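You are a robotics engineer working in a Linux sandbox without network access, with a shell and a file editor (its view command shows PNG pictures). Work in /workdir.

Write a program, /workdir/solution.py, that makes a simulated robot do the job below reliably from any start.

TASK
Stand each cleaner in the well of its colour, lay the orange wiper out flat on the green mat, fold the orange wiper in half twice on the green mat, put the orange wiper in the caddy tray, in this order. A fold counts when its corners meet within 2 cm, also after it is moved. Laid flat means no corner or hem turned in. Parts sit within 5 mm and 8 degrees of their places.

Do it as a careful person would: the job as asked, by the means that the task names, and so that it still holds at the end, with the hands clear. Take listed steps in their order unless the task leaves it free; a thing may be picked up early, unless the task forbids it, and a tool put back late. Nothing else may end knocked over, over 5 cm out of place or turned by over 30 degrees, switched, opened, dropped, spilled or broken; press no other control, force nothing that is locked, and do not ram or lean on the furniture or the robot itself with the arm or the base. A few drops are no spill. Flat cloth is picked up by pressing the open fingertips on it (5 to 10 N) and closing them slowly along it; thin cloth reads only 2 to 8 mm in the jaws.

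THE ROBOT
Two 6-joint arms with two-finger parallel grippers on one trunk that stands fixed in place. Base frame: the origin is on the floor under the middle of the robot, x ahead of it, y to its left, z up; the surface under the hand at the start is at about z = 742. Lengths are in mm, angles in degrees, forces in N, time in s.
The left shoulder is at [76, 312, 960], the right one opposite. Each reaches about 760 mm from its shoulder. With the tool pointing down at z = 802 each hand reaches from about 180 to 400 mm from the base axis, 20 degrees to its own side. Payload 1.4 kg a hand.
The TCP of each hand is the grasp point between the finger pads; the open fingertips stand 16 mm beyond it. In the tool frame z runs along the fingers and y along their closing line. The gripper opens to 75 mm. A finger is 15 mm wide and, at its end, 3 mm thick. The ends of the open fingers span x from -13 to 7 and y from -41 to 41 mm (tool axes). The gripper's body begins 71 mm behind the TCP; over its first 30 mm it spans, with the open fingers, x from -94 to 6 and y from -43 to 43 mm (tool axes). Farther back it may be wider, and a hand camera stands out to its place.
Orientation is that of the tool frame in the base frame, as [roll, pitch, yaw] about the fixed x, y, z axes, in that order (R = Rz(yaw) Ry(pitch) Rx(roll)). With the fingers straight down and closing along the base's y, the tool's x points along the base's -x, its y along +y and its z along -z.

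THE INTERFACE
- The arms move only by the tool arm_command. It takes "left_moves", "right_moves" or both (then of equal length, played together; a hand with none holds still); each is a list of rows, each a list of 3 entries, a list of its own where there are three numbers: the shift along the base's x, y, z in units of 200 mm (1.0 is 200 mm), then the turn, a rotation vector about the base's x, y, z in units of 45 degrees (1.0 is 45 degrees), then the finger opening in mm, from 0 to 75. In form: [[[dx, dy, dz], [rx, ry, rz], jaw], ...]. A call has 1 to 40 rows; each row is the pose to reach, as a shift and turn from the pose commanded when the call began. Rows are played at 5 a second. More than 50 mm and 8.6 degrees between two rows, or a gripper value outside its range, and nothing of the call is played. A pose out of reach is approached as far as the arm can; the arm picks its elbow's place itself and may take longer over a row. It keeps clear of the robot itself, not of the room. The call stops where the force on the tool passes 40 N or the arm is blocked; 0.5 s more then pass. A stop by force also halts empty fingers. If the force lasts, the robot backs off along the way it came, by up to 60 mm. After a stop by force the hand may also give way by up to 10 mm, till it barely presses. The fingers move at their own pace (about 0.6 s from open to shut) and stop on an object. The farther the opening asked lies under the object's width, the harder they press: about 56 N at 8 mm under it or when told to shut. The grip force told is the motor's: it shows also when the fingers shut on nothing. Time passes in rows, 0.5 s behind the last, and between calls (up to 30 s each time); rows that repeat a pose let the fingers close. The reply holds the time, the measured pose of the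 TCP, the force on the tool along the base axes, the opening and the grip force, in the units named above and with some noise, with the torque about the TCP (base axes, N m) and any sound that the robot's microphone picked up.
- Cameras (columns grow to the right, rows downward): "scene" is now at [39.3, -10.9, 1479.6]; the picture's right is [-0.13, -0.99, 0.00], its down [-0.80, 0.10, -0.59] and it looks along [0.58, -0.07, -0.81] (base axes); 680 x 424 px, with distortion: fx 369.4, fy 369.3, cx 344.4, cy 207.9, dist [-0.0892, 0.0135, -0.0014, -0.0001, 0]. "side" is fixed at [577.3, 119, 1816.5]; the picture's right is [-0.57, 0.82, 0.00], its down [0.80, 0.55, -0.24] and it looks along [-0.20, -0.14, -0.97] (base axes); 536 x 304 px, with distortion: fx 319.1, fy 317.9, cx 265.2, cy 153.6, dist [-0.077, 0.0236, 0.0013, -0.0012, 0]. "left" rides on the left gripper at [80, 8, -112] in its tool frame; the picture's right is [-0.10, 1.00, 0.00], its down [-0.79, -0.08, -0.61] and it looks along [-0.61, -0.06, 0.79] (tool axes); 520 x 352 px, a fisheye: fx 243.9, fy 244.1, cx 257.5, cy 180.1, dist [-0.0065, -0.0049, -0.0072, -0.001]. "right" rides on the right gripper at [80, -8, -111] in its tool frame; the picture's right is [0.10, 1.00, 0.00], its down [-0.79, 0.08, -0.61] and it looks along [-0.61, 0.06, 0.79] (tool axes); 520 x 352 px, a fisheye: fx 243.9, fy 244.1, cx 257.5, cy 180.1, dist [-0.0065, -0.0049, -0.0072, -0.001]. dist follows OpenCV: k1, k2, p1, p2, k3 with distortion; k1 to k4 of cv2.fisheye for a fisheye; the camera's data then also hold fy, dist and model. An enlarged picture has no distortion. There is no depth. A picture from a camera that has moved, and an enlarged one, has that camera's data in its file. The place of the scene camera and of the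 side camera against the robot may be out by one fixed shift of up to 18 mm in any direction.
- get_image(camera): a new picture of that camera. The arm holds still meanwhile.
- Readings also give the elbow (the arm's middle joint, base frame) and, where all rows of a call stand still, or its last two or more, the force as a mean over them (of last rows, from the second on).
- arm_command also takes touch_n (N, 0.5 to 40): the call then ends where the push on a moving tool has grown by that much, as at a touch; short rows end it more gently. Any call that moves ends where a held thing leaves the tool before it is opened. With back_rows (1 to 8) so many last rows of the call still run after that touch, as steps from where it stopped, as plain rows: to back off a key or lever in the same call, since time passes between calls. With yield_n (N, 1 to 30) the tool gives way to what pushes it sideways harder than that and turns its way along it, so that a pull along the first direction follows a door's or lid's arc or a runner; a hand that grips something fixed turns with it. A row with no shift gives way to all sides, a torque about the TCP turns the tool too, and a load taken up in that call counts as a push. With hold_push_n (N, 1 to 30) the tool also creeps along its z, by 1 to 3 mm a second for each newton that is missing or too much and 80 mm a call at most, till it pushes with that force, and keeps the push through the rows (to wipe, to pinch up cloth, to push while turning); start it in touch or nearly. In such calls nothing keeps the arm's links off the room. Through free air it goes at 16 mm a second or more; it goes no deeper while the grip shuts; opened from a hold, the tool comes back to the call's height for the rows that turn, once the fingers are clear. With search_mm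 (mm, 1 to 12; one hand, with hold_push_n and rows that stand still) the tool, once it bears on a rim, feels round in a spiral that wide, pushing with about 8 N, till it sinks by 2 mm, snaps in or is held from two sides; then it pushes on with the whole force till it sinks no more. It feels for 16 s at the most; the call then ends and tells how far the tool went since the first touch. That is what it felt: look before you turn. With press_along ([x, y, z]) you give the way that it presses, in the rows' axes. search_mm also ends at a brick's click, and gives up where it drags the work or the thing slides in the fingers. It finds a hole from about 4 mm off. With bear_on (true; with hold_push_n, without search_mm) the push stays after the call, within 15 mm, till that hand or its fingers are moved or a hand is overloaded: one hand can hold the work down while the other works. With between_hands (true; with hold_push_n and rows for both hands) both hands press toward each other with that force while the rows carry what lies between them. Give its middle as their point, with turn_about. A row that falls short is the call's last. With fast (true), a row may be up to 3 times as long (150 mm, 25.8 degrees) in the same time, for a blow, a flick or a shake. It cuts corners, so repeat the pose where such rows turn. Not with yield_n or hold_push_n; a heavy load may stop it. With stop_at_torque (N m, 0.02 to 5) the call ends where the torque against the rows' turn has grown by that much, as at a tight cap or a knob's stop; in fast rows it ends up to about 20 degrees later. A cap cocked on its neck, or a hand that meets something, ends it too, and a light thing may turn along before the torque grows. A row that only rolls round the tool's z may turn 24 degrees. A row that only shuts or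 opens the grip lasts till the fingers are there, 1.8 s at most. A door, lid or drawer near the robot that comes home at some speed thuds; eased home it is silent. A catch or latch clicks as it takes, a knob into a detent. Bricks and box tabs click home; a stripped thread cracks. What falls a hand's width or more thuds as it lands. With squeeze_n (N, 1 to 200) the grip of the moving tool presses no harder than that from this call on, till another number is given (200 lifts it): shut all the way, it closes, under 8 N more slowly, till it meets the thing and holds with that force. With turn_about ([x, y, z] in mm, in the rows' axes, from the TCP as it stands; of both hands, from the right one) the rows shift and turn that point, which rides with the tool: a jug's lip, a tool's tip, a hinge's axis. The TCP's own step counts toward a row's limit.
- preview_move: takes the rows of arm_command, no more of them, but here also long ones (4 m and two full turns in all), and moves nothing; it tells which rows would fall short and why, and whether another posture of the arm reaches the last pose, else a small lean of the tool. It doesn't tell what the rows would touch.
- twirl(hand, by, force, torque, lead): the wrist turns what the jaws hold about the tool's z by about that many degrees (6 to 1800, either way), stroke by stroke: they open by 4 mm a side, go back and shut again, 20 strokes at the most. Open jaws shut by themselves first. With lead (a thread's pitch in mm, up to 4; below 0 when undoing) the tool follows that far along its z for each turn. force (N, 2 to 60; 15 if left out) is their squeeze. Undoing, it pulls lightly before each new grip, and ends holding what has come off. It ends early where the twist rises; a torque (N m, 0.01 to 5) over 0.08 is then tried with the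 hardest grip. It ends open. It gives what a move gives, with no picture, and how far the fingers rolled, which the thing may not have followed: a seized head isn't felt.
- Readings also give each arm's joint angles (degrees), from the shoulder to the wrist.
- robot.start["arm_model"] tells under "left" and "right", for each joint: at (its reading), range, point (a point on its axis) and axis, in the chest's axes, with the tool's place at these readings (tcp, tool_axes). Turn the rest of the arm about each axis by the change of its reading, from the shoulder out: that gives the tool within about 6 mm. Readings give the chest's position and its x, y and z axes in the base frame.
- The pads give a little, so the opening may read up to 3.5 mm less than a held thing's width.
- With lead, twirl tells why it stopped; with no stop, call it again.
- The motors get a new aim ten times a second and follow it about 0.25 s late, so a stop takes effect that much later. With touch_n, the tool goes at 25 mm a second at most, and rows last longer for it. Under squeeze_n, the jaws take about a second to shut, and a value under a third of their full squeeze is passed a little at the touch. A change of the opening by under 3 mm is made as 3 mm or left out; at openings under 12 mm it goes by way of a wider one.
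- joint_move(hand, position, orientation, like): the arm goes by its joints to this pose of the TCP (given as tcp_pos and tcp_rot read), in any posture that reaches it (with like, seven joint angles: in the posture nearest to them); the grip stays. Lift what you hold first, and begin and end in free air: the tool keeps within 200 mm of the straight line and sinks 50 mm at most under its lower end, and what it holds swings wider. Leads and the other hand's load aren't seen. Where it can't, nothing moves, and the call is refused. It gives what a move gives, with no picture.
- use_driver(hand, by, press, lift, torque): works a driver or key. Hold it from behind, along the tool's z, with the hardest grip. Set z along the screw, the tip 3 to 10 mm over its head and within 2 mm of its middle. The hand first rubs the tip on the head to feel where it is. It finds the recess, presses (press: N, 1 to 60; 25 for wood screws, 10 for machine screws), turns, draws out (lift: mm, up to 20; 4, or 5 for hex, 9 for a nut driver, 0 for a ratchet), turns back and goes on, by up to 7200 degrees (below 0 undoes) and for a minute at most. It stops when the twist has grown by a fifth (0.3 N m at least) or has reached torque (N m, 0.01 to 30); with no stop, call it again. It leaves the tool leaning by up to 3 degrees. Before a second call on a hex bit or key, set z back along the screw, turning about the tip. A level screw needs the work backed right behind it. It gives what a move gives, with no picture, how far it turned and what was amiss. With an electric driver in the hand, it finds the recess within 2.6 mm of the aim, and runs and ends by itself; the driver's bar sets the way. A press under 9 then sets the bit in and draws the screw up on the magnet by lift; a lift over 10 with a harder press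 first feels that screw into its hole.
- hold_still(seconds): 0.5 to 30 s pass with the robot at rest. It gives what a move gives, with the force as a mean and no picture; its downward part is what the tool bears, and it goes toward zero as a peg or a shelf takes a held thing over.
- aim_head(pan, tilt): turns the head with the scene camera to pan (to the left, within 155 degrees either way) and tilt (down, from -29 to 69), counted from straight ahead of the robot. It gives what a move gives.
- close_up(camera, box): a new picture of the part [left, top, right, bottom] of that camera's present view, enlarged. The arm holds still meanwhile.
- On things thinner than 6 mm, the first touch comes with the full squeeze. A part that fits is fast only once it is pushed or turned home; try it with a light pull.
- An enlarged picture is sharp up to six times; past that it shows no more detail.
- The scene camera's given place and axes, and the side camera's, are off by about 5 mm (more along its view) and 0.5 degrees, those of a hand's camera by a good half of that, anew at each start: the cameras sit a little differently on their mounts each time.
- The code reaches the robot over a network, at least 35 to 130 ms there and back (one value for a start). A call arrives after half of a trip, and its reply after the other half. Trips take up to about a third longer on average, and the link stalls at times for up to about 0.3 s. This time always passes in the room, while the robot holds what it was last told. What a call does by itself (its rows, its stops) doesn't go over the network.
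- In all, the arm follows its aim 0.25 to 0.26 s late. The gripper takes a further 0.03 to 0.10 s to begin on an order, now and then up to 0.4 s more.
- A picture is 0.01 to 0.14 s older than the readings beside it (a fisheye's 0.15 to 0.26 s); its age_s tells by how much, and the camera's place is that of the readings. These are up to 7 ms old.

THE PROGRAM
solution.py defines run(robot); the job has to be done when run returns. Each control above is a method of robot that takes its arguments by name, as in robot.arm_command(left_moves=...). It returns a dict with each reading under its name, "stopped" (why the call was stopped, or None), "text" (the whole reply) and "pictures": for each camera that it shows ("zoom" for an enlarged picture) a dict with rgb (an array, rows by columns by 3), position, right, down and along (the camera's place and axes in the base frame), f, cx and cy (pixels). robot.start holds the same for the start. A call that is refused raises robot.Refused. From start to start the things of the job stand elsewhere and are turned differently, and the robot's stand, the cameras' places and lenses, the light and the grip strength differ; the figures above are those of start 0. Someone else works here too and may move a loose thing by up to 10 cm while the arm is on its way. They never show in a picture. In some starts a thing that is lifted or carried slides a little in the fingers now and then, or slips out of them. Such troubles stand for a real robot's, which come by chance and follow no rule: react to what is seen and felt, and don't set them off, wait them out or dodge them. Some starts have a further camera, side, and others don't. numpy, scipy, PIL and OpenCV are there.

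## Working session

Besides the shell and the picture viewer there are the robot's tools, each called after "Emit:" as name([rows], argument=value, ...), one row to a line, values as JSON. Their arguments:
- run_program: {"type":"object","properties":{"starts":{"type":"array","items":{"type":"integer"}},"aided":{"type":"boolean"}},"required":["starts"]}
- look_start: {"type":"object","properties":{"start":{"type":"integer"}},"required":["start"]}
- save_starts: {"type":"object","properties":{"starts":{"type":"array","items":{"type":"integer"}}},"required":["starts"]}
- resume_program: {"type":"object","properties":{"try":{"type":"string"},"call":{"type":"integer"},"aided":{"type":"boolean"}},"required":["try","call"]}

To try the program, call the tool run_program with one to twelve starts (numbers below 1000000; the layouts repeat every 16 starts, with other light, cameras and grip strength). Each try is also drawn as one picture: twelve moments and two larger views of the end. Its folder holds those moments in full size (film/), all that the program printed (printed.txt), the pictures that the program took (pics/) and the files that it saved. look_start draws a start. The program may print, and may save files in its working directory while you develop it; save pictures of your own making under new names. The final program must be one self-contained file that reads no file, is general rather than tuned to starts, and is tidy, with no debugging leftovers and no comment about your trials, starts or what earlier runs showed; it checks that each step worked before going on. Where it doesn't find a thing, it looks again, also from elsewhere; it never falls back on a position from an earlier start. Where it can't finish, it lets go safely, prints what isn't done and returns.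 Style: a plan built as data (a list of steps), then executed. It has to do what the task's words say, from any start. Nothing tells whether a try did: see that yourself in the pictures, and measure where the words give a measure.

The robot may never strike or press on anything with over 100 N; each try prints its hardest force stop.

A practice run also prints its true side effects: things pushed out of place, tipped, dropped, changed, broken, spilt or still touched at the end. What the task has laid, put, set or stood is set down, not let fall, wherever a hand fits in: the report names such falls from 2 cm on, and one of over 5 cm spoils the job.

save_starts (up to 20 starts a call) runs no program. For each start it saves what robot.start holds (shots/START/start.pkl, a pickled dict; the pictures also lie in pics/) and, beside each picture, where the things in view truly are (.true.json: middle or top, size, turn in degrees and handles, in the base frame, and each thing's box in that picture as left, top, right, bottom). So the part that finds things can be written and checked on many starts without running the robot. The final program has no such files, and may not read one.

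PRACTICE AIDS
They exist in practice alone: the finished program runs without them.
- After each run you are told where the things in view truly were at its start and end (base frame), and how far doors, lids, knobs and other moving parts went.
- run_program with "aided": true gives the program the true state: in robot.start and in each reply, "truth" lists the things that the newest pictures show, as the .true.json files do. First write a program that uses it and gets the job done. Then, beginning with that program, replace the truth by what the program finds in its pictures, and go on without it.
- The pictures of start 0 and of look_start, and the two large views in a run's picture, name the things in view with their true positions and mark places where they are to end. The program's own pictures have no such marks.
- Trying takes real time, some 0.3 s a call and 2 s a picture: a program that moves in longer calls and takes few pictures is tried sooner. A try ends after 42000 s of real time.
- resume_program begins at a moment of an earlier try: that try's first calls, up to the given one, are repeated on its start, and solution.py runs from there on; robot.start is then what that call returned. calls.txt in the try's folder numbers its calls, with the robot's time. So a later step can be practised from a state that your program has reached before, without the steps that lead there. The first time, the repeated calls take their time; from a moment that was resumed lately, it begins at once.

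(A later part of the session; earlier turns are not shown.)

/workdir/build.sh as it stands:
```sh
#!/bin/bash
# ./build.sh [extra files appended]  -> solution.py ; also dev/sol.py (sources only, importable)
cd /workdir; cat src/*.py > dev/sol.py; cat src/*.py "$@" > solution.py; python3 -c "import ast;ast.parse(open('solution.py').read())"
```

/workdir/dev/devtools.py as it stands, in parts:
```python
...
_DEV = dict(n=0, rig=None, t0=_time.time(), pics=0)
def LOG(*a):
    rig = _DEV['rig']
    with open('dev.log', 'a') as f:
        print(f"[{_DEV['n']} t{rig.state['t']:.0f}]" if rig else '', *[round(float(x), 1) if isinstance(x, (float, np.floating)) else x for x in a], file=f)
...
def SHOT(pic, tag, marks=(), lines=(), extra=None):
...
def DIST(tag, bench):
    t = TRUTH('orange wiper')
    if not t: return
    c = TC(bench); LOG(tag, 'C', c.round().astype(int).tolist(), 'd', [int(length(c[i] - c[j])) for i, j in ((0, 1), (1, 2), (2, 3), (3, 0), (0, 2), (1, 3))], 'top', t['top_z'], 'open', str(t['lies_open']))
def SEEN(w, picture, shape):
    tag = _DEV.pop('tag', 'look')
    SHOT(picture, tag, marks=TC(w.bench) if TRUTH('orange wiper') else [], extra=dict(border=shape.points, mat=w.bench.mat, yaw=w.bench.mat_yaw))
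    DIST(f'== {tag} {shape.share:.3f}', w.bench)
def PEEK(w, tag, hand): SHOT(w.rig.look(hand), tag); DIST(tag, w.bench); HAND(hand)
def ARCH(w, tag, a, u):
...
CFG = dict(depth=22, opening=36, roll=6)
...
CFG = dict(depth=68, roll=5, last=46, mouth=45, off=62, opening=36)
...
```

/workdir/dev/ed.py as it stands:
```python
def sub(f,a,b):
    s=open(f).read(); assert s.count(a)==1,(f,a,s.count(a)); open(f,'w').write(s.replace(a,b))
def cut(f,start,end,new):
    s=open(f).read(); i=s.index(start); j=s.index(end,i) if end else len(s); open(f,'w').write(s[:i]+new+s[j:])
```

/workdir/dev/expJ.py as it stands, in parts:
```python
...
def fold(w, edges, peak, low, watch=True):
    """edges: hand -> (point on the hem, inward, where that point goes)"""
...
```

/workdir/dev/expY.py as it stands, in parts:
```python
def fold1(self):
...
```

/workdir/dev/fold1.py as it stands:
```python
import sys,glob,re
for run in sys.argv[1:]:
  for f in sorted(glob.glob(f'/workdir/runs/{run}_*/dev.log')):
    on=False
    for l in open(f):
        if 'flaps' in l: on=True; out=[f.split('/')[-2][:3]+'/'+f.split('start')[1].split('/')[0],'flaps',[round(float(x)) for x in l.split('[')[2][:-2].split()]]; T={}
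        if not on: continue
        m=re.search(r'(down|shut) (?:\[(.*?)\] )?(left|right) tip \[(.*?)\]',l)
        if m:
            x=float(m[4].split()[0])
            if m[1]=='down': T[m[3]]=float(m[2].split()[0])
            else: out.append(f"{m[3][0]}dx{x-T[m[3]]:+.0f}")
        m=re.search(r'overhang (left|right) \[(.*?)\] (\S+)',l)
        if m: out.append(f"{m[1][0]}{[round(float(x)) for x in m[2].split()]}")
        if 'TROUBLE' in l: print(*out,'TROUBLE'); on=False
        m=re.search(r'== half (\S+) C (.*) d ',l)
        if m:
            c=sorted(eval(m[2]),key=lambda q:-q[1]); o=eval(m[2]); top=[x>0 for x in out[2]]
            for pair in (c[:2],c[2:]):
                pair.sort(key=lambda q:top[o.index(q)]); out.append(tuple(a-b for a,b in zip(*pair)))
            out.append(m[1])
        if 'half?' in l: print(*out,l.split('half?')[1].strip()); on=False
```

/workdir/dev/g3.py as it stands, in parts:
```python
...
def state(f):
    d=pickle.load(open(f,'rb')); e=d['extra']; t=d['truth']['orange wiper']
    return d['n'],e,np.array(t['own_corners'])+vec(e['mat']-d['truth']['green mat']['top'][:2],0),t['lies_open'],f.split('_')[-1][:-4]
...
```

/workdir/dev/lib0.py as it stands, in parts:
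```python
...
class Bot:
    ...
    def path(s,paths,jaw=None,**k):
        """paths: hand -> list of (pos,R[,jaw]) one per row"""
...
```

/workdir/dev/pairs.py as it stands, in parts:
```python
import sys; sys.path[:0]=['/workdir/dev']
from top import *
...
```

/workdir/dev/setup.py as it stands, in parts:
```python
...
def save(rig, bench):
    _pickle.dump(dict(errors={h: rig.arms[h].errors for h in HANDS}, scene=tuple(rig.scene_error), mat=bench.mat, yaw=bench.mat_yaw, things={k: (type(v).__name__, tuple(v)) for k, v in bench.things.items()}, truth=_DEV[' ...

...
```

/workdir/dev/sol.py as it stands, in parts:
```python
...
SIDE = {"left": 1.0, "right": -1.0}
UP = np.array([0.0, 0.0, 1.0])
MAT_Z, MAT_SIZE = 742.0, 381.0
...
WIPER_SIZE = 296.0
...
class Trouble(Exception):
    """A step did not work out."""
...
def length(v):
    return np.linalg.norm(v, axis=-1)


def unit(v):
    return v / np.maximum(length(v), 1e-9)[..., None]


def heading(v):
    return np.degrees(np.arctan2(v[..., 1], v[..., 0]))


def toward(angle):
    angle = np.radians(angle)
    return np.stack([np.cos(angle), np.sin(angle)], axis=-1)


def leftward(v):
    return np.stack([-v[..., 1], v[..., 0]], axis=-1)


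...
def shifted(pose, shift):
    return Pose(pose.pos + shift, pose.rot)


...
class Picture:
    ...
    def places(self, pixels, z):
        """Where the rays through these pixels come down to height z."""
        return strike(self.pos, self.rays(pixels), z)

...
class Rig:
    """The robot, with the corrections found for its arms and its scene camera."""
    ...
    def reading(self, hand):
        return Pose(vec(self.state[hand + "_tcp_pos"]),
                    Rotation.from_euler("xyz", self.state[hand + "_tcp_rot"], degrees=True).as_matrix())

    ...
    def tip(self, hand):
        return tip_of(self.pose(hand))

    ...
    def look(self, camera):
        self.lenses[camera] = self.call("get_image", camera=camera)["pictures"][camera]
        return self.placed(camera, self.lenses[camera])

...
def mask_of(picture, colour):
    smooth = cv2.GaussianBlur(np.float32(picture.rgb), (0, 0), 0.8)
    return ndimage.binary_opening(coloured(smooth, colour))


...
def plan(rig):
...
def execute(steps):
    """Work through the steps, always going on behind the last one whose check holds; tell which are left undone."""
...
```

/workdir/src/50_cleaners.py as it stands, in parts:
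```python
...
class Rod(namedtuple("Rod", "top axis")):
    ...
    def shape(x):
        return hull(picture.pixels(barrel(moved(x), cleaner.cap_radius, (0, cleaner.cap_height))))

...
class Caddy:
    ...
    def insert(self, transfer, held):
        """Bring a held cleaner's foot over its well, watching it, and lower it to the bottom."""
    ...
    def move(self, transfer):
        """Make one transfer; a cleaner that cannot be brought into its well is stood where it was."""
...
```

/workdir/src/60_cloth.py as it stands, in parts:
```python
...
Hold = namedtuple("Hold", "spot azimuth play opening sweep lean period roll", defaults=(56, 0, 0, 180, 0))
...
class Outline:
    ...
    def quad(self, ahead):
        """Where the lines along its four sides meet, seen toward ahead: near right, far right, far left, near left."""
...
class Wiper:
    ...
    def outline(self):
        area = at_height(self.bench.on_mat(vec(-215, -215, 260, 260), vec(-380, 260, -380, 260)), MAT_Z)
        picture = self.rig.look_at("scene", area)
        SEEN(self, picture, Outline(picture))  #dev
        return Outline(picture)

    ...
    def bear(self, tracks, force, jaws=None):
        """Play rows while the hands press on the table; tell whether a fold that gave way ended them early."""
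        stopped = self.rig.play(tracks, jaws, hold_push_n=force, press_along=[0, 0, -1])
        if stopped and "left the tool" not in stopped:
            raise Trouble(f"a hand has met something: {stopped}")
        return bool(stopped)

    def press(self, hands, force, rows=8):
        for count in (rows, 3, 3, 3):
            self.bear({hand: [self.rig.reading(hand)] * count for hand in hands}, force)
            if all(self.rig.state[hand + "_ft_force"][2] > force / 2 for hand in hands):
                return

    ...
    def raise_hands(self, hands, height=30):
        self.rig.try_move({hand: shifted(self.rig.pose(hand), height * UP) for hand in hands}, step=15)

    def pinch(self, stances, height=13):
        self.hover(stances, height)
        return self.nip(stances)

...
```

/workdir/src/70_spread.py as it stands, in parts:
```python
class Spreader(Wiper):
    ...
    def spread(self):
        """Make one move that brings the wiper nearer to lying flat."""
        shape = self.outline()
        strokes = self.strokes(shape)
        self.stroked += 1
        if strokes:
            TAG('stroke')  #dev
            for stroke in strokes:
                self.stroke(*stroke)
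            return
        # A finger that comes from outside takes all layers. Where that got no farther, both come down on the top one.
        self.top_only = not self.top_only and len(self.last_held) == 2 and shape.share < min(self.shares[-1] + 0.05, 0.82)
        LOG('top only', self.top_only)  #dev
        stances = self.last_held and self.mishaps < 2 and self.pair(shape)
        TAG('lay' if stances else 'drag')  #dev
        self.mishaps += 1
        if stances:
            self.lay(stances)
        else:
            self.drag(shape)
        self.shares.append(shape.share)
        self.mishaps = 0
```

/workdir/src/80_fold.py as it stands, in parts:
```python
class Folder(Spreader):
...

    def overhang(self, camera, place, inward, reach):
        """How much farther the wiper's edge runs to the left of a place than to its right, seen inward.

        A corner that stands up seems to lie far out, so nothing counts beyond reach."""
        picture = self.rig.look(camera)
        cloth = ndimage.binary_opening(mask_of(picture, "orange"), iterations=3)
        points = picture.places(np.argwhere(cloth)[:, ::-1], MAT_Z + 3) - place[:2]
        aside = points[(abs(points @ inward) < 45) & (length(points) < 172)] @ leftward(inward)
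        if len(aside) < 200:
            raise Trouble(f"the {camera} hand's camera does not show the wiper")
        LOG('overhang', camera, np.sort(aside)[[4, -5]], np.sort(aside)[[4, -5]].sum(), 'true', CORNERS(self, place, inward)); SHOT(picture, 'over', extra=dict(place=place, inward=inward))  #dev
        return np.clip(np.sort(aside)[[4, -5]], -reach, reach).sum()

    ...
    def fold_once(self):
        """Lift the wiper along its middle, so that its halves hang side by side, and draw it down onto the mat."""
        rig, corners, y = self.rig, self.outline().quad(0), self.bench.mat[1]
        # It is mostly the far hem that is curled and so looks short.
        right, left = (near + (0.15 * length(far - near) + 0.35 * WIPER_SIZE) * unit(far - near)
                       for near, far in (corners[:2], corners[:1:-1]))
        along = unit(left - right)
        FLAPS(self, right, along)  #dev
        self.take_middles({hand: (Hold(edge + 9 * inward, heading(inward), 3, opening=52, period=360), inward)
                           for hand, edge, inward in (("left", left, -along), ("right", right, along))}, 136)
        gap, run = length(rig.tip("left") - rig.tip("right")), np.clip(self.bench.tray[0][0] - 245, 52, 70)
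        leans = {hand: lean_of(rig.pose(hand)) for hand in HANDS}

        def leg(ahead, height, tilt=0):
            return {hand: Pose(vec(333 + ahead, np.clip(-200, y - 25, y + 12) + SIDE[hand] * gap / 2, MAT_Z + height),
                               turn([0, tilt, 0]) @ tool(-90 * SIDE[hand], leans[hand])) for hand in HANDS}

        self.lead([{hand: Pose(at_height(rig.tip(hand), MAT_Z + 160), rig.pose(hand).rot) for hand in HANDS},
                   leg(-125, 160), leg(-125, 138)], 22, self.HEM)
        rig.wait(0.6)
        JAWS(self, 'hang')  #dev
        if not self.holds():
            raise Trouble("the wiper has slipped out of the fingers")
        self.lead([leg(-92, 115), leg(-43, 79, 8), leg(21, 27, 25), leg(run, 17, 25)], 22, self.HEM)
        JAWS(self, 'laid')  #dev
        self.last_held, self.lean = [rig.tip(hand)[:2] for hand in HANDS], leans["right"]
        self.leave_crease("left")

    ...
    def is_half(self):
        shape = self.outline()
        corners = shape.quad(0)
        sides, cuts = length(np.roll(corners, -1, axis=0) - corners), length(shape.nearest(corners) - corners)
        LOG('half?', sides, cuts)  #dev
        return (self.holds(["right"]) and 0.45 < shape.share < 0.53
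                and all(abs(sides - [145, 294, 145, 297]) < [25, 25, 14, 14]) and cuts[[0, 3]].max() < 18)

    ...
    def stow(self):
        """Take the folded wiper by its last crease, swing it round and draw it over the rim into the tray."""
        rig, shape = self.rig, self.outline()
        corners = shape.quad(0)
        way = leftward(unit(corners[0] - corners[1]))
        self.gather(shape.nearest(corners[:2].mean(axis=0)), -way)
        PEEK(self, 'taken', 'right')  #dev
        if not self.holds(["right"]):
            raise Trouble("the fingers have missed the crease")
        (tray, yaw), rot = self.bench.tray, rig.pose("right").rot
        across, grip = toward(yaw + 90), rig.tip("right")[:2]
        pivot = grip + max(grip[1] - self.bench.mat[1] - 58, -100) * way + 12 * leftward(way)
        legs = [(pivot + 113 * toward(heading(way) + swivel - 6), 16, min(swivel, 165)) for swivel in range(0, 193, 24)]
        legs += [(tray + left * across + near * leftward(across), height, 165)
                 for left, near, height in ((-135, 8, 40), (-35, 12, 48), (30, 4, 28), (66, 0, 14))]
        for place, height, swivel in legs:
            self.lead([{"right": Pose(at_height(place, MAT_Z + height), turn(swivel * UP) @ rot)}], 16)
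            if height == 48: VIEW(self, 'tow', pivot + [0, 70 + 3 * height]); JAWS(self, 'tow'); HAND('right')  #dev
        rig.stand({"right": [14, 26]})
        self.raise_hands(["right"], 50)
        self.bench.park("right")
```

View /workdir/v/m.png

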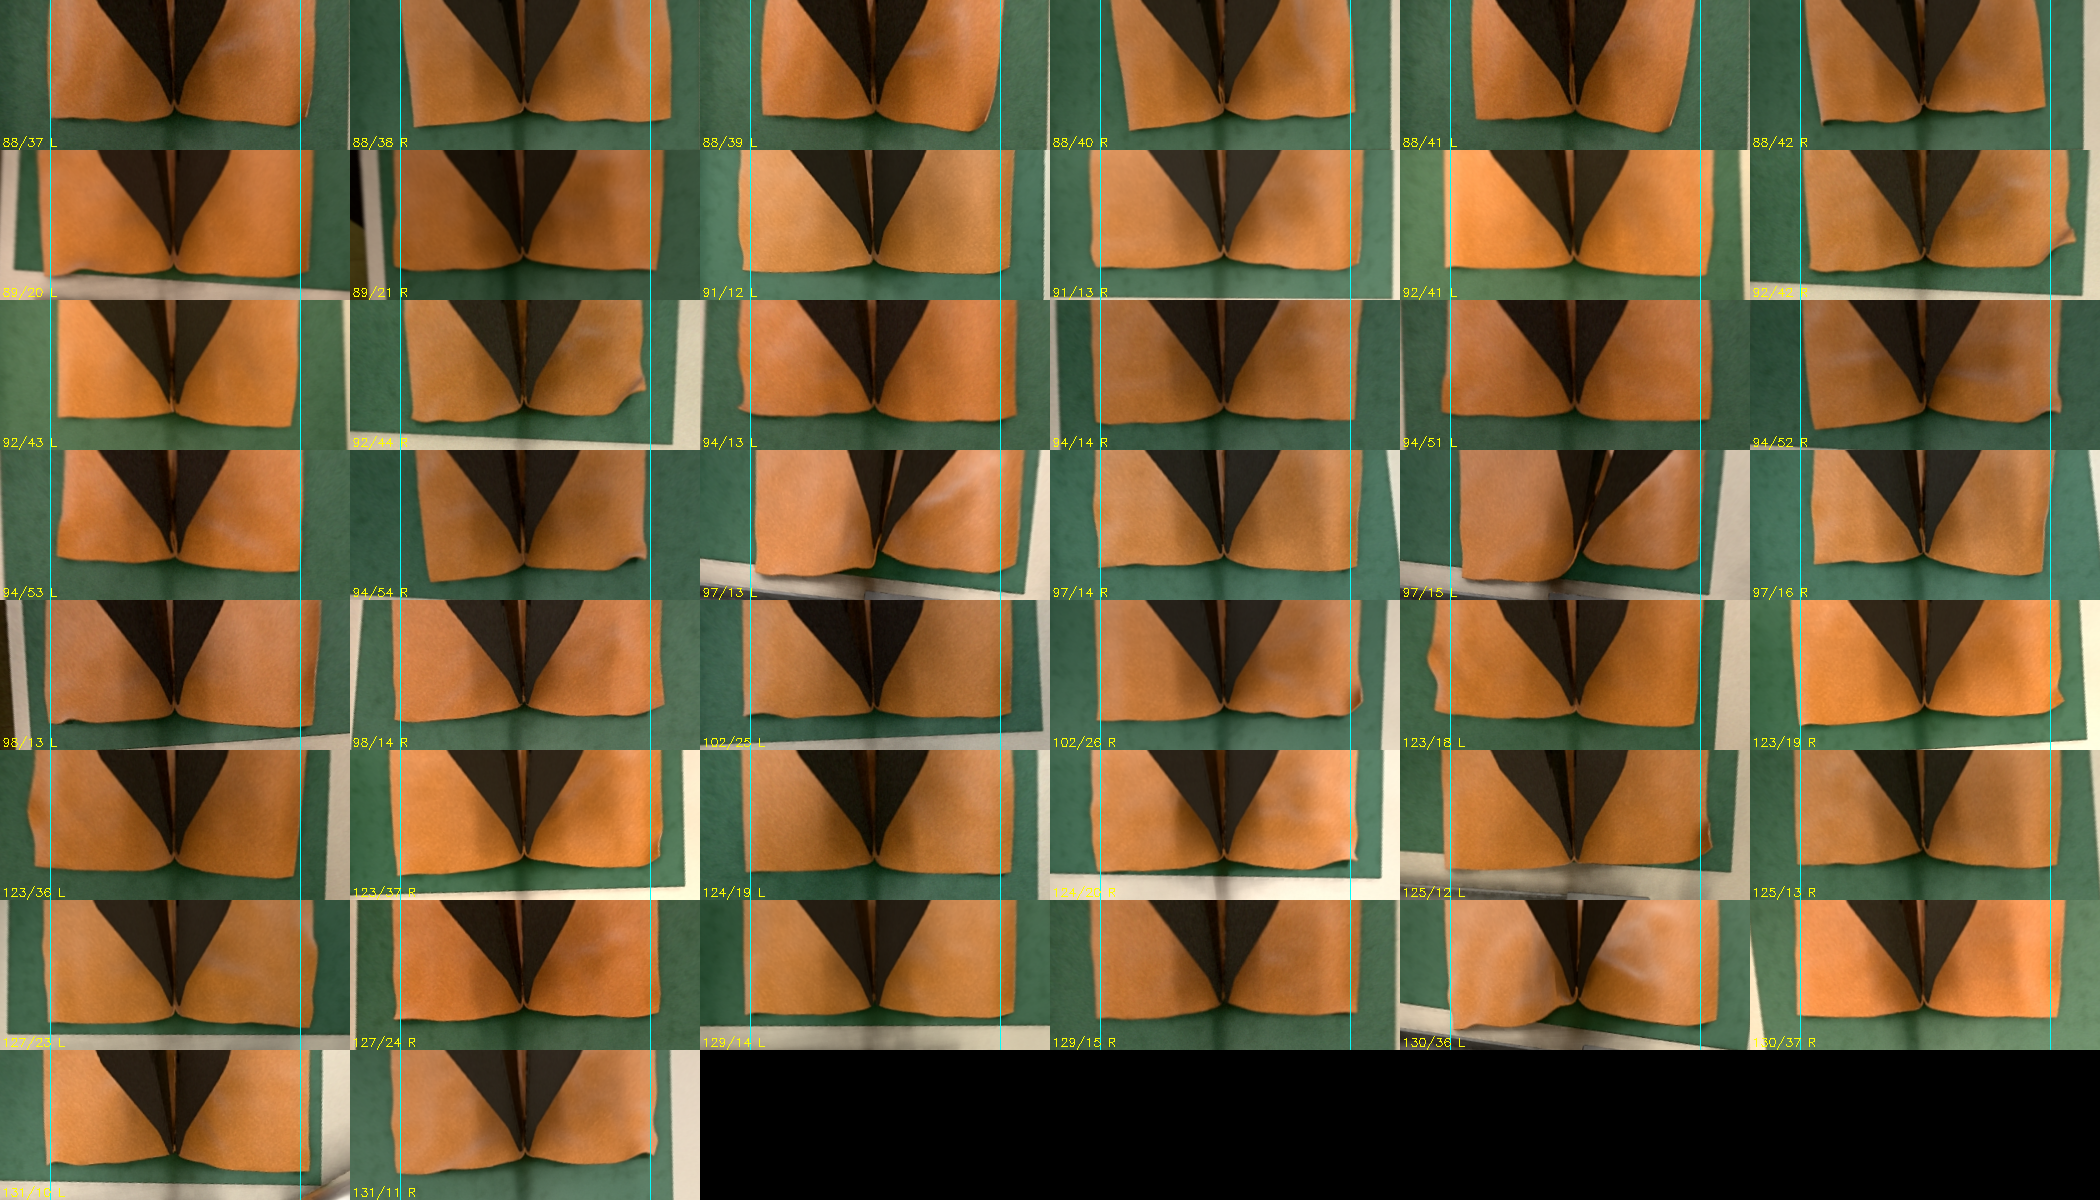

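```bash
cd /workdir; python - <<'EOF'
import sys; sys.path.insert(0,'/workdir/dev')
from ed import *
f='/workdir/src/80_fold.py'
cut(f,'''    def overhang(self''','''        gap, run = length''','''    def overhang(self, hand, ahead):
        """How much farther the wiper's edge runs ahead of the fingers that hold it than back from them."""
        picture = self.rig.look(hand)
        cloth = ndimage.binary_opening(mask_of(picture, "orange"), iterations=3)
        points = picture.places(np.argwhere(cloth)[:, ::-1], MAT_Z + 3) - self.rig.tip(hand)[:2]
        spans = np.sort(points[(abs(points @ leftward(ahead)) < 45) & (length(points) < 172)] @ ahead)
        if len(spans) < 200:
            raise Trouble(f"the {hand} hand's camera does not show the wiper")
        LOG('overhang', hand, spans[[4, -5]], spans[[4, -5]].sum()); SHOT(picture, 'over', extra=dict(place=self.rig.tip(hand), inward=-SIDE[hand] * leftward(ahead)))  #dev
        return spans[4] + spans[-5] - 5  # the far hem is curled up, and so looks farther

    def take_middles(self, edges):
        """Pinch the side edges in their middles; a pinch that proves lopsided is smoothed out and made again."""
        ahead = leftward(unit(edges["right"] - edges["left"]))
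        holds = {hand: Hold(edge - 9 * SIDE[hand] * leftward(ahead), heading(ahead) - 90 * SIDE[hand], 3, 52, period=360)
                 for hand, edge in edges.items()}
        for tolerance in (10, 10, 12, 14):
            stances = self.stances(holds)
            self.pinch(stances)
            for hand, hold in list(holds.items()):
                if not self.holds([hand]):
                    holds[hand] = hold._replace(spot=hold.spot + 4 * toward(hold.azimuth))
                elif abs(miss := self.overhang(hand, ahead)) > tolerance:
                    self.rig.move({hand: shifted(stances[hand].pose, 8 * UP)}, 12)
                    self.press([hand], 4, 4)
                    self.bear({hand: [self.rig.reading(hand)] * 7}, 4, {hand: np.linspace(8, 66, 7)})
                    self.raise_hands([hand])
                    holds[hand] = hold._replace(spot=hold.spot + 9 * np.sign(miss) * ahead)
                else:
                    del holds[hand]
            if not holds:
                return
        raise Trouble("the fingers have missed the middle of the wiper")

    def fold_once(self):
        """Lift the wiper along its middle, so that its halves hang side by side, and draw it down onto the mat.

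        The right hand keeps its end of the crease for the next fold."""
        rig, corners, y = self.rig, self.outline().quad(0), self.bench.mat[1]
        # It is mostly the far hem that is curled and so looks short.
        self.take_middles({hand: near + (0.15 * length(far - near) + 0.35 * WIPER_SIZE) * unit(far - near)
                           for hand, (near, far) in (("left", corners[:1:-1]), ("right", corners[:2]))})
''')
sub(f,"all(abs(sides - [145, 294, 145, 297]) < [25, 25, 14, 14])","all(abs(sides - [145, 294, 146, 298]) < [25, 25, 12, 11])")
sub(f,"(-135, 8, 40), (-35, 12, 48), (30, 4, 28), (66, 0, 14)","(-135, 14, 40), (-35, 18, 48), (30, 13, 28), (66, 10, 14)")
f='/workdir/src/70_spread.py'
cut(f,'''        # A finger that comes from outside''','''        LOG('top only''','''        # A finger that comes from outside takes all layers. Where the wiper lies double, or where that got no
        # farther, both fingers come down on the top layer.
        stuck = not self.top_only and shape.share < min(self.shares[-1] + 0.05, 0.82)
        self.top_only = len(self.last_held) == 2 and (stuck or 0.42 < shape.share < 0.56)
''')
sub(f,"self.mishaps < 2 and","self.mishaps < (5 if shape.share > 0.7 else 2) and")
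sub('/workdir/dev/devtools.py',"extra=dict(border=shape.points, mat=w.bench.mat, yaw=w.bench.mat_yaw))\n    DIST(f'== {tag} {shape.share:.3f}', w.bench)\n    if","extra=dict(border=shape.points, mat=w.bench.mat, yaw=w.bench.mat_yaw, held=list(w.last_held)))\n    DIST(f'== {tag} {shape.share:.3f}', w.bench)\n    if")
sub('/workdir/dev/fold1.py',"if 'flaps' in l: on=True; out=[f.split('/')[-2][:3]+'/'+f.split('start')[1].split('/')[0],'flaps',[round(float(x)) for x in l.split('[')[2][:-2].split()]]; T={}","if 'FLAT' in l: on=True; out=[f.split('/')[-2][:3]+'/'+f.split('start')[1].split('/')[0]]; T={}; top=None\n        if on and top is None and '== ' in l: c=eval(re.search(r' C (.*) d ',l)[1]); top=[q[0]>400 for q in c]")
sub('/workdir/dev/fold1.py',"; top=[x>0 for x in out[2]]","")
EOF
cat > dev/expF.py <<'EOF'

_BEGIN = BEGIN
def BEGIN(step):
    n = step.action.__name__
    if n == 'spread' and 'limit' not in _DEV:
        bench = step.action.__self__.bench; _DEV['limit'] = bench.rig.state['t'] + CFG['limit']; _DEV['bench'] = bench; save(bench.rig, bench); LOG('SEATED')
    _BEGIN(step)

def run2(robot):
    for t in robot.start.get('truth', []): _DEV.setdefault('truth', {})[t['name']] = t
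    _DEV.setdefault('truth', {})
    LOG('LEFT', [s.name for s in execute(plan(Rig(robot)))])
EOF
echo "CFG.update(limit=750)" >> dev/devtools.py; ./build.sh dev/devtools.py dev/setup.py dev/expF.py; cat src/50_cleaners.py
```

```text
# ------------------------------------------------------------- the cleaners

# hole is the radius of the cleaner's well, and seat its place along the row of wells.
Cleaner = namedtuple("Cleaner", "name colour radius height cap_radius cap_height hole seat")
CLEANERS = (Cleaner("contact cleaner can", "red", 22.0, 125.0, 20.9, 30.0, 23.0, 66.5),
            Cleaner("alcohol bottle", "blue", 18.2, 100.0, 11.4, 21.0, 20.0, 12.5),
            Cleaner("swab tube", "green", 15.0, 90.0, 13.5, 21.5, 16.0, -34.5),
            Cleaner("grease pen", "yellow", 10.0, 110.0, 9.0, 21.0, 11.0, -74.5))
RIM_Z, FLOOR_Z = 778.0, 744.0
RING = 3.5  # the width of the coloured ring round each well

# How to move a cleaner: the poses that grip it where it is and in its well, each with the way that leads out.
Transfer = namedtuple("Transfer", "cleaner hand pick pick_exit place place_exit")
Ways = namedtuple("Ways", "poses exits cost gaps")


class Rod(namedtuple("Rod", "top axis")):
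    """A cleaner's pose: the middle of its top, and the way from there to its foot."""

    def at(self, depth):
        return self.top + np.multiply.outer(depth, self.axis)

    def placed(self, pose):
        return Rod(pose.pos + pose.rot @ self.top, pose.rot @ self.axis)


def barrel(rod, radius, depths, count=48):
    """Circles round a rod at these depths below its top."""
    first, second = np.linalg.svd(rod.axis[None])[2][1:]
    circle = radius * toward(np.arange(count) * 360 / count) @ [first, second]
    return (rod.at(depths)[:, None] + circle).reshape(-1, 3)


def hull(pixels):
    return pixels[cv2.convexHull(np.float32(pixels), returnPoints=False)[:, 0]]


def beyond(polygon, pixels):
    """How far each pixel lies outside a convex polygon."""
    normals = -leftward(unit(np.roll(polygon, -1, axis=0) - polygon))
    return (pixels @ normals.T - (polygon * normals).sum(axis=1)).max(axis=1)


def sight_caps(picture, cleaner, guess, spread, hinges=()):
    """The poses that explain a patch of a cleaner's colour as its cap, each after how well it does, best first.

    The top may lie off the guess by spread along the three axes, and the rod may have turned about the hinges."""
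    def moved(x):
        return Rod(guess.top + x[:3] * spread, turn(x[3:] @ np.reshape(hinges, (-1, 3))) @ guess.axis)

    def shape(x):
        return hull(picture.pixels(barrel(moved(x), cleaner.cap_radius, (0, cleaner.cap_height))))

    brush = cv2.getStructuringElement(cv2.MORPH_ELLIPSE, (1 + 2 * int(np.ptp(shape(np.zeros(3 + len(hinges))), axis=0).min() / 9),) * 2)
    labels, _ = ndimage.label(cv2.morphologyEx(np.uint8(mask_of(picture, cleaner.colour)), cv2.MORPH_OPEN, brush))
    found = [(0.0, guess)]
    for label in 1 + np.flatnonzero(np.bincount(labels.ravel())[1:] > 20):
        patch = np.argwhere(labels == label)[:, ::-1]
        across = np.linalg.svd(picture.rays(patch.mean(axis=0))[None])[2][1:]
        middle = guess.at(cleaner.cap_height / 2)
        x = vec(np.linalg.pinv(across * spread) @ across @ (picture.pos - middle), np.zeros(len(hinges)))
        if length(x) > 3 or not 0.35 < len(patch) / max(cv2.contourArea(np.float32(shape(x))), 1) < 2.2:
            continue
        border = outline(labels == label)
        x = robust_fit(lambda x: beyond(shape(x), border) + 0.9, x, (6, 1), lambda x: x, 5 / len(border) ** 0.5)
        shared = np.sum(beyond(shape(x), patch) < 0)
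        found.append((shared / (cv2.contourArea(np.float32(shape(x))) + len(patch) - shared), moved(x)))
    return sorted(found, key=lambda item: -item[0])


class Row(namedtuple("Row", "middle yaw")):
    """The caddy's row of wells; yaw is the heading from the tray to the wells."""

    def at(self, ahead, left):
        axis = toward(self.yaw)
        return self.middle + at_height(np.multiply.outer(ahead, axis) + np.multiply.outer(left, leftward(axis)), 0)

    def well(self, cleaner):
        return self.at(0, cleaner.seat)


def sight_wells(picture, guess, reach, cleaners, hidden):
    """The row of wells within reach of the guess, by the rings for these cleaners, or None.

    hidden are cleaners with their poses, in front of the rings."""
    masks = {cleaner: np.uint8(mask_of(picture, cleaner.colour)) for cleaner in cleaners}
    for cleaner, rod in hidden:
        cover = hull(picture.pixels(barrel(rod, cleaner.radius + 1, (0, cleaner.height))))
        cv2.fillConvexPoly(masks[cleaner], np.int32(cover), 0)
    steps = np.arange(-reach - 100, reach + 100.1, 1.5)
    ground = guess.middle + at_height(np.stack(np.meshgrid(steps, steps), axis=-1), 0)
    pixels = picture.pixels(ground)
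    around = np.hypot(*np.meshgrid(*[np.arange(-33, 33.1, 1.5)] * 2))
    scores = {}
    for cleaner, mask in masks.items():
        ring, beside = (abs(around - cleaner.hole - RING / 2 - off) < 1.6 for off in (0, 5))
        scores[cleaner] = cv2.filter2D(sample(mask, pixels) * picture.inside(pixels), -1,
                                       ring / ring.sum() - beside / beside.sum())
    yaws = guess.yaw + (np.arange(-30, 30.1, 1.5) if len(cleaners) > 1 else vec(0))
    votes = np.array([sum(np.roll(score, -np.int32(np.round(cleaner.seat * leftward(toward(yaw)) / 1.5))[::-1], (0, 1))
                          for cleaner, score in scores.items()) for yaw in yaws])
    k, *cell = np.unravel_index(np.argmax(votes), votes.shape)
    if votes.max() < 0.15 + 0.1 * len(cleaners):
        return None
    row = Row(ground[tuple(cell)], yaws[k])
    rays = {cleaner: picture.rays(np.argwhere(mask)[:, ::-1]) for cleaner, mask in masks.items() if mask.any()}

    def misses(x):
        moved = Row(row.middle + x[:3], row.yaw + x[3])
        return [length(strike(picture.pos, part, moved.middle[2]) - moved.well(cleaner)[:2]) - cleaner.hole - RING / 2
                for cleaner, part in rays.items()]

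    x, whole = np.zeros(4), rays
    for band in (4.5, 3.2):
        rays = whole
        rays = {cleaner: part[abs(miss) < band] for (cleaner, part), miss in zip(whole.items(), misses(x))}
        x = robust_fit(lambda x: vec(*misses(x)), x, (6,), lambda x: x / 8, 8 / sum(map(len, rays.values())) ** 0.5)
    return Row(row.middle + x[:3], row.yaw + x[3])


def sight_foot(picture, cleaner, well, rod, spread, resting):
    """The middle of a well and the shift of a held cleaner, from how its foot covers the dark hole; or None.

    The cleaner may lie off its guess by the rows of spread; a resting one stands on the rim."""
    def cover(shift, growth):
        sole = barrel(rod, cleaner.radius + growth - 1, (cleaner.height,))
        side = barrel(rod, cleaner.radius + growth, cleaner.height - vec(2, 45))
        return hull(picture.pixels(np.vstack([sole, side]) + shift))

    def border(mask):
        pixels = np.argwhere(mask & ~ndimage.binary_erosion(mask, border_value=1))[::2, ::-1]
        return pixels[length(strike(picture.pos, picture.rays(pixels), well[2]) - well[:2]) < cleaner.hole + 7]

    dark = cv2.GaussianBlur(np.float32(picture.rgb), (0, 0), 0.8).max(axis=-1) < 18
    inner = border(ndimage.binary_opening(dark, iterations=2))
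    outer = border(ndimage.binary_closing(dark | mask_of(picture, cleaner.colour), iterations=2))
    outer = outer[beyond(cover(3 * rod.axis, 2), outer) > 0]
    if min(len(inner), len(outer)) < 50:
        return None
    rays, grain = (picture.rays(inner), picture.rays(outer)), length(well - picture.pos) / picture.lens[0, 0]

    def misses(x):
        hole, ring = (length(strike(picture.pos, part, well[2] + x[2]) - well[:2] - x[:2]) - cleaner.hole for part in rays)
        return vec(np.maximum(hole, -grain * beyond(cover(x[3:6] @ spread, x[6]), inner)), ring - RING) + grain / 2

    def prior(x):
        height = (rod.at(cleaner.height) + x[3:6] @ spread - well - x[:3])[2]
        return vec(x[:3] / 3, x[3:6], x[6] / 0.35, resting * height / 0.2)

    fits = [robust_fit(misses, vec(np.zeros(5), slide, 0), (1.2, 0.4, 0.15), prior, 40 / len(inner) ** 0.5)
            for slide in (0, -1.2, 1.2)]
    x = min(fits, key=lambda x: np.minimum(abs(misses(x)), 0.5).sum())
    LOG('     fit', x[:3], x[3:6] * length(spread), x[6], 100 * np.mean(abs(misses(x)) < 0.35))
    SHOT(picture, 'foot', lines=[barrel(Rod(well + x[:3], UP), cleaner.hole, (0,)), barrel(rod, cleaner.radius + x[6], (cleaner.height - 2,)) + x[3:6] @ spread], extra=dict(colour=cleaner.colour, well=well, rod=rod, spread=spread, resting=resting))
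    return (well + x[:3], x[3:6] @ spread) if np.mean(abs(misses(x)) < 0.35) > 0.45 else None


class Caddy:
    """Finding the cleaners and standing them in their wells."""

    LEANS = np.arange(-20, 70, 6.0)
    DEPTHS = vec(12, 5)  # of the grip, below the cap
    AZIMUTHS = np.arange(-130, 131, 10.0)
    SLANTS = vec(0.8, 0.2)  # of the way in and out: 1 is along the fingers, 0 straight up

    # From the middle of the row of wells: how far ahead and to the left, half the size, and the top.
    PARTS = {"wells": (0, -2, (32, 100), RIM_Z), "front rim": (-229, -2, (3, 100), 768),
             "left rim": (-131, 96, (100, 3), 768), "right rim": (-131, -100, (100, 3), 768)}

    def __init__(self, bench):
        self.bench, self.rig = bench, bench.rig
        self.row, self.rods, self.seated = None, {}, set()

    def seat(self, cleaner):
        return Rod(at_height(self.row.well(cleaner), FLOOR_Z + cleaner.height), -UP)

    @staticmethod
    def post(cleaner, rod):
        return Post(rod.top[:2], cleaner.radius, rod.top[2])

    def locate(self, cleaner, picture):
        """Where a cleaner stands by a picture of the scene, with a closer look if that is news; or None."""
        def lies_at(rod, other):
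            return length(strike(picture.pos, rod.top - picture.pos, other.top[2]) - other.top[:2]) < 5

        anywhere = Rod(vec(self.bench.on_mat(200, 250), TABLE_Z + cleaner.height), -UP)
        rods = [rod for match, rod in sight_caps(picture, cleaner, anywhere, vec(130, 170, 0.2)) if match > 0.5]
        if cleaner in self.rods and any(lies_at(rod, self.rods[cleaner]) for rod in rods):
            return self.rods[cleaner]
        for rod in rods[:4]:
            closer = self.rig.look_at("scene", barrel(rod, 45, (-70, 40)))
            match, rod = sight_caps(closer, cleaner, rod, vec(35, 35, 0.2))[0]
            LOG('  closer', cleaner.colour, 100 * match)
            if match > 0.79:
                return self.seat(cleaner) if lies_at(rod, self.seat(cleaner)) else rod
        return None

    def survey(self):
        """Look for the caddy and the cleaners with the scene camera."""
        bench = self.bench
        area = at_height(bench.on_mat(vec(-60, -60, 450, 450), vec(-120, 560, -120, 560)), 800.0)
        picture = self.rig.look_at("scene", area)
        row = sight_wells(picture, self.row or Row(vec(bench.on_mat(60, 320), RIM_Z), bench.mat_yaw), 120,
                          CLEANERS, [(cleaner, self.seat(cleaner)) for cleaner in self.seated])
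        if row is None and len(self.seated) < 2:
            raise Trouble("the caddy is not to be seen")
        row = row or self.row
        self.row = Row(vec(strike(picture.pos, row.middle - picture.pos, RIM_Z), RIM_Z), row.yaw)
        bench.tray = self.row.at(-131, -2)[:2], row.yaw
        for name, (ahead, left, half, top) in self.PARTS.items():
            bench.things[name] = Block(self.row.at(ahead, left)[:2], row.yaw, half, TABLE_Z, top)
        for cleaner in CLEANERS:
            rod = self.locate(cleaner, picture)
            LOG('survey', cleaner.colour, rod and rod.top, ERR(bench, cleaner, rod))
            if rod is None:
                self.rods.pop(cleaner, None)
                self.seated.discard(cleaner)
                continue
            (self.seated.add if rod.top[2] > TABLE_Z + cleaner.height + 2 else self.seated.discard)(cleaner)
            self.rods[cleaner] = rod
            bench.things[cleaner.name] = self.post(cleaner, rod)
        SHOT(picture, 'survey', marks=[self.row.well(c) for c in CLEANERS] + [r.top for r in self.rods.values()])

    def ways_in(self, hand, cleaner, rod, opening, rise, others):
        """All ways to grip an upright cleaner: poses, exits, a cost, and the gaps to the fixed and the other things."""
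        lean, depth, azimuth, slant = np.meshgrid(self.LEANS, self.DEPTHS + cleaner.cap_height, self.AZIMUTHS,
                                                  self.SLANTS, indexing="ij")
        poses = Pose(rod.top - depth[..., None] * UP, tool(azimuth.ravel(), lean.ravel()).reshape(*lean.shape, 3, 3))
        back = slant * np.tan(np.radians(np.clip(lean, 0, 48)))
        exits = (depth + 40)[..., None] * at_height(-back[..., None] * toward(azimuth), 1.0)
        arm = self.rig.arms[hand]
        room = np.min([arm.room(shifted(poses, shift)) for shift in (0, exits, rise * UP)], axis=0)
        reached = room > 3
        cost = np.where(reached, 2 * np.maximum(12 - room, 0) + 0.2 * abs(lean) + 2 * np.maximum(-lean, 0)
                        + 3 * (depth.max() > depth) + 0.04 * abs(wrap(azimuth - arm.bearing(rod.top))) + 1 - slant, np.inf)
        ways = Pose(poses.pos[reached] + np.multiply.outer((0, 0.45, 1), exits[reached]), poses.rot[reached])
        groups = {"fixed": [TABLE, *self.bench.obstacles([other.name for other in CLEANERS])], **others}
        gaps = {name: np.full(cost.shape, np.inf) for name in groups}
        for name, group in groups.items():
            if reached.any():
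                gaps[name][reached] = clearance(ways, gripper_points(opening), group).min(axis=0)
        return Ways(poses, exits, cost, gaps)

    def blindness(self, hand, cleaner, poses, post):
        """A cost for how far a post hides a cleaner's well from the camera of the hand that brings the cleaner."""
        well = self.row.well(cleaner)
        eyes = placed(poses, self.rig.mounts[hand].pos[None]) + (RIM_Z - FLOOR_Z) * UP
        gap = post.distance(well + (eyes - well) * np.linspace(0.05, 0.8, 16)[:, None]).min(axis=-1)
        return 300 * np.clip(0.9 - gap / cleaner.radius, 0, 1) ** 2

    def choose(self):
        """The transfer with which the safest order of all that are still to be made begins."""
        waiting = [cleaner for cleaner in self.rods if cleaner not in self.seated]
        options, blind = {}, {}
        for cleaner, hand in itertools.product(waiting, HANDS):
            others = {(other, seated): [self.post(other, self.seat(other) if seated else self.rods[other])]
                      for other in self.rods for seated in (False, True) if other != cleaner}
            options[cleaner, hand] = (
                self.ways_in(hand, cleaner, self.rods[cleaner], 2 * cleaner.radius + 18, 20, others),
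                self.ways_in(hand, cleaner, self.seat(cleaner), 2 * cleaner.radius + 8, 50, others))
            blind[cleaner, hand] = {key: self.blindness(hand, cleaner, options[cleaner, hand][1].poses, post)
                                    for key, (post,) in others.items()}

        @functools.cache
        def best(cleaner, seated):
            found = []
            for hand in HANDS:
                costs, around = [], [(other, other in seated) for other in self.rods if other != cleaner]
                for _, _, cost, gaps in options[cleaner, hand]:
                    gap = np.min([gaps[key] for key in ["fixed", *around]], axis=0)
                    costs.append(cost + 0.25 * np.maximum(18 - gap, 0) ** 2 + 1000 * (gap < 2))
                costs[1] += sum(blind[cleaner, hand][key] for key in around)
                total = sum(cost.min(axis=(2, 3)) for cost in costs)
                grip = np.unravel_index(np.argmin(total), total.shape)
                ends = []
                for (poses, exits, _, gaps), cost in zip(options[cleaner, hand], costs):
                    k = grip + np.unravel_index(np.argmin(cost[grip]), cost.shape[2:])
                    ends += [Pose(poses.pos[k], poses.rot[k]), exits[k]]
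                found.append((total[grip], Transfer(cleaner, hand, *ends)))
            return min(found, key=lambda item: item[0])

        orders = [[best(cleaner, frozenset(self.seated.union(order[:k]))) for k, cleaner in enumerate(order)]
                  for order in itertools.permutations(waiting)]
        order = min(orders, key=lambda order: sum(min(cost, 3000 - 100 * k) for k, (cost, _) in enumerate(order)))
        LOG('order', *[f"{t.cleaner.colour} {t.hand[0]} c{c:.0f} lean{np.degrees(np.arcsin(-t.pick.rot[2, 0])):.0f} az{heading(-leftward(t.pick.rot[:2, 1])):.0f}/{heading(-leftward(t.place.rot[:2, 1])):.0f} |" for c, t in order])
        if order[0][0] >= 1000:
            raise Trouble(f"no hand has room to move the {order[0][1].cleaner.name}")
        return order[0][1]

    def pick(self, transfer):
        """Take a cleaner off the table; tell its pose in the tool frame."""
        rig, cleaner, hand = self.rig, transfer.cleaner, transfer.hand
        self.bench.travel({hand: shifted(transfer.pick, transfer.pick_exit)}, {hand: 2 * cleaner.radius + 18})
        rig.wait(0.5)
        picture = rig.look(hand)
        SHOT(picture, 'before', marks=[r.top for r in self.rods.values()])
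        for other, known in self.rods.items():
            sightings = [(match, length(unit(rod.top - picture.pos) - unit(known.top - picture.pos)) > 0.07)
                         for match, rod in sight_caps(picture, other, known, vec(40, 40, 3)) if match]
            if sightings and sightings[0][0] > 0.87 and all(elsewhere for _, elsewhere in sightings):
                raise Trouble(f"the {other.name} has been moved")
        known = self.rods[cleaner]
        picture = rig.look_at(hand, barrel(known, cleaner.cap_radius + 15, (-12, cleaner.cap_height + 12)))
        match, rod = sight_caps(picture, cleaner, known, vec(5, 5, 4))[0]
        shift = rod.top - known.top
        LOG('  before', shift, 100 * match)
        if match < 0.6:
            raise Trouble(f"the {cleaner.name} is not where it was")
        grip = shifted(transfer.pick, shift)
        rig.move({hand: shifted(grip, 0.5 * transfer.pick_exit)}, step=20)
        rig.move({hand: grip}, step=14)
        rig.settle({hand: grip})
        HAND(hand, f'  at grip {tip_of(grip)}')
        rig.stand({hand: np.linspace(rig.width(hand), 2 * cleaner.radius - 10, 6).tolist() + [0, 0]})
        HAND(hand, '  gripped')
        if abs(rig.width(hand) - 2 * cleaner.radius + 1.2) > 3:
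            raise Trouble(f"the fingers did not shut on the {cleaner.name}")
        pose = rig.pose(hand)
        return Rod((rod.top - pose.pos) @ pose.rot * [1, 0, 1], unit(rod.axis @ pose.rot * [1, 0, 1]))

    def carry(self, transfer, held, goal):
        cleaner, hand = transfer.cleaner, transfer.hand
        load = barrel(held, cleaner.radius, np.linspace(0, cleaner.height, 8), 8)
        self.rig.move({hand: shifted(self.rig.pose(hand), 12 * UP)}, step=10)
        self.rig.move({hand: self.bench.route(hand, goal, [load], [cleaner.name])}, step=30)

    def lower(self, hand, forces):
        """Let the hand sink, with these forces in turn, till it bears on something."""
        for force in forces:
            height = self.rig.tip(hand)[2]
            self.rig.stand({hand: [0] * (3 + force)}, hold_push_n=force, press_along=[0, 0, -1])
            LOG('   lower', height - self.rig.tip(hand)[2], self.rig.state[hand + '_ft_force'])
            if height - self.rig.tip(hand)[2] < 0.8 * force + 1:
                return

    def release(self, transfer, way_out):
        self.rig.stand({transfer.hand: [2 * transfer.cleaner.radius + 8] * 2})
        self.rig.move({transfer.hand: shifted(self.rig.pose(transfer.hand), way_out)}, step=20)

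    def insert(self, transfer, held):
        """Bring a held cleaner's foot over its well, watching it, and lower it to the bottom."""
        rig, cleaner, hand = self.rig, transfer.cleaner, transfer.hand
        self.carry(transfer, held, shifted(transfer.place, (RIM_Z - FLOOR_Z + 18) * UP))
        rig.wait(0.5)
        picture = rig.look_at(hand, barrel(Rod(self.row.well(cleaner), UP), cleaner.hole + 22, (0,)))
        row = sight_wells(picture, self.row, 18, [cleaner], [(cleaner, held.placed(rig.pose(hand)))])
        SHOT(picture, 'rings', lines=[barrel(Rod(row.well(cleaner), UP), cleaner.hole, (0,))] if row else [])
        if row is None:
            raise Trouble(f"the well of the {cleaner.name} is not where it was")
        LOG('  rings', row.middle - self.row.middle, ERR(self.bench, cleaner, held.placed(rig.pose(hand))))
        rot = turn(np.degrees(np.cross(transfer.place.rot @ held.axis, -UP))) @ transfer.place.rot
        spread = np.array([2 * np.cross([0, 1, 0], held.axis), [0, 1, 0], 4 * held.axis])
        well, foot = row.well(cleaner), held.at(cleaner.height)

        def watch(resting):
            pose = rig.pose(hand)
            picture = rig.look_at(hand, barrel(Rod(well, UP), cleaner.hole + 8, (0, 10)))
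            seen = sight_foot(picture, cleaner, well, held.placed(pose), spread @ pose.rot.T, resting)
            if seen: LOG('   foot', placed(pose, (held.at(cleaner.height) + seen[1] @ pose.rot)[None])[0] - seen[0], 'resting' if resting else '')
            else: LOG('   foot unseen')
            return (seen[0], held.at(cleaner.height) + seen[1] @ pose.rot) if seen else (well, foot)

        def depth():
            return well[2] - placed(rig.pose(hand), foot[None])[0, 2]

        for attempt in range(6):
            for height in (11, 7.5, 4.5, 2.5):
                rig.nudge(hand, Pose(well + height * UP - rot @ foot, rot))
                if height > 3:
                    well, foot = watch(resting=False)
            LOG('   FOOT', placed(rig.pose(hand), foot[None])[0] - well)
            self.lower(hand, (3, 4, 5, 5))
            if depth() > 7:
                break
            well, foot = watch(resting=True)
            held, spread = Rod(foot - cleaner.height * held.axis, held.axis), 0.8 * unit(spread)
            if abs(rig.width(hand) - 2 * cleaner.radius) > 5:
                raise Trouble(f"the {cleaner.name} has slipped in the fingers")
        else:
            raise Trouble(f"the {cleaner.name} does not go into its well")
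        if depth() < RIM_Z - FLOOR_Z - 6:
            self.lower(hand, (8, 8))
        LOG('   END', placed(rig.pose(hand), foot[None])[0] - well, 'attempts', attempt + 1)
        self.release(transfer, transfer.place_exit)
        self.bench.things[cleaner.name] = self.post(cleaner, self.seat(cleaner))
        self.seated.add(cleaner)

    def put_back(self, transfer, held):
        self.carry(transfer, held, shifted(transfer.pick, 12 * UP))
        self.lower(transfer.hand, (3, 3, 3, 3))
        self.release(transfer, transfer.pick_exit)

    def move(self, transfer):
        """Make one transfer; a cleaner that cannot be brought into its well is stood where it was."""
        held = self.pick(transfer)
        try:
            self.insert(transfer, held)
        except Trouble:
            if self.rig.jaw[transfer.hand] == 0 and self.rig.width(transfer.hand) > 10:
                self.put_back(transfer, held)
            raise

    def fill(self):
        """Stand in its well each cleaner that stands elsewhere."""
        for _ in CLEANERS:
            self.survey()
            if self.seated == set(self.rods):
                return
            transfer = self.choose()
            self.move(transfer)
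            self.bench.park(transfer.hand)

    def is_full(self):
        self.survey()
        return len(self.seated) == len(CLEANERS)
```

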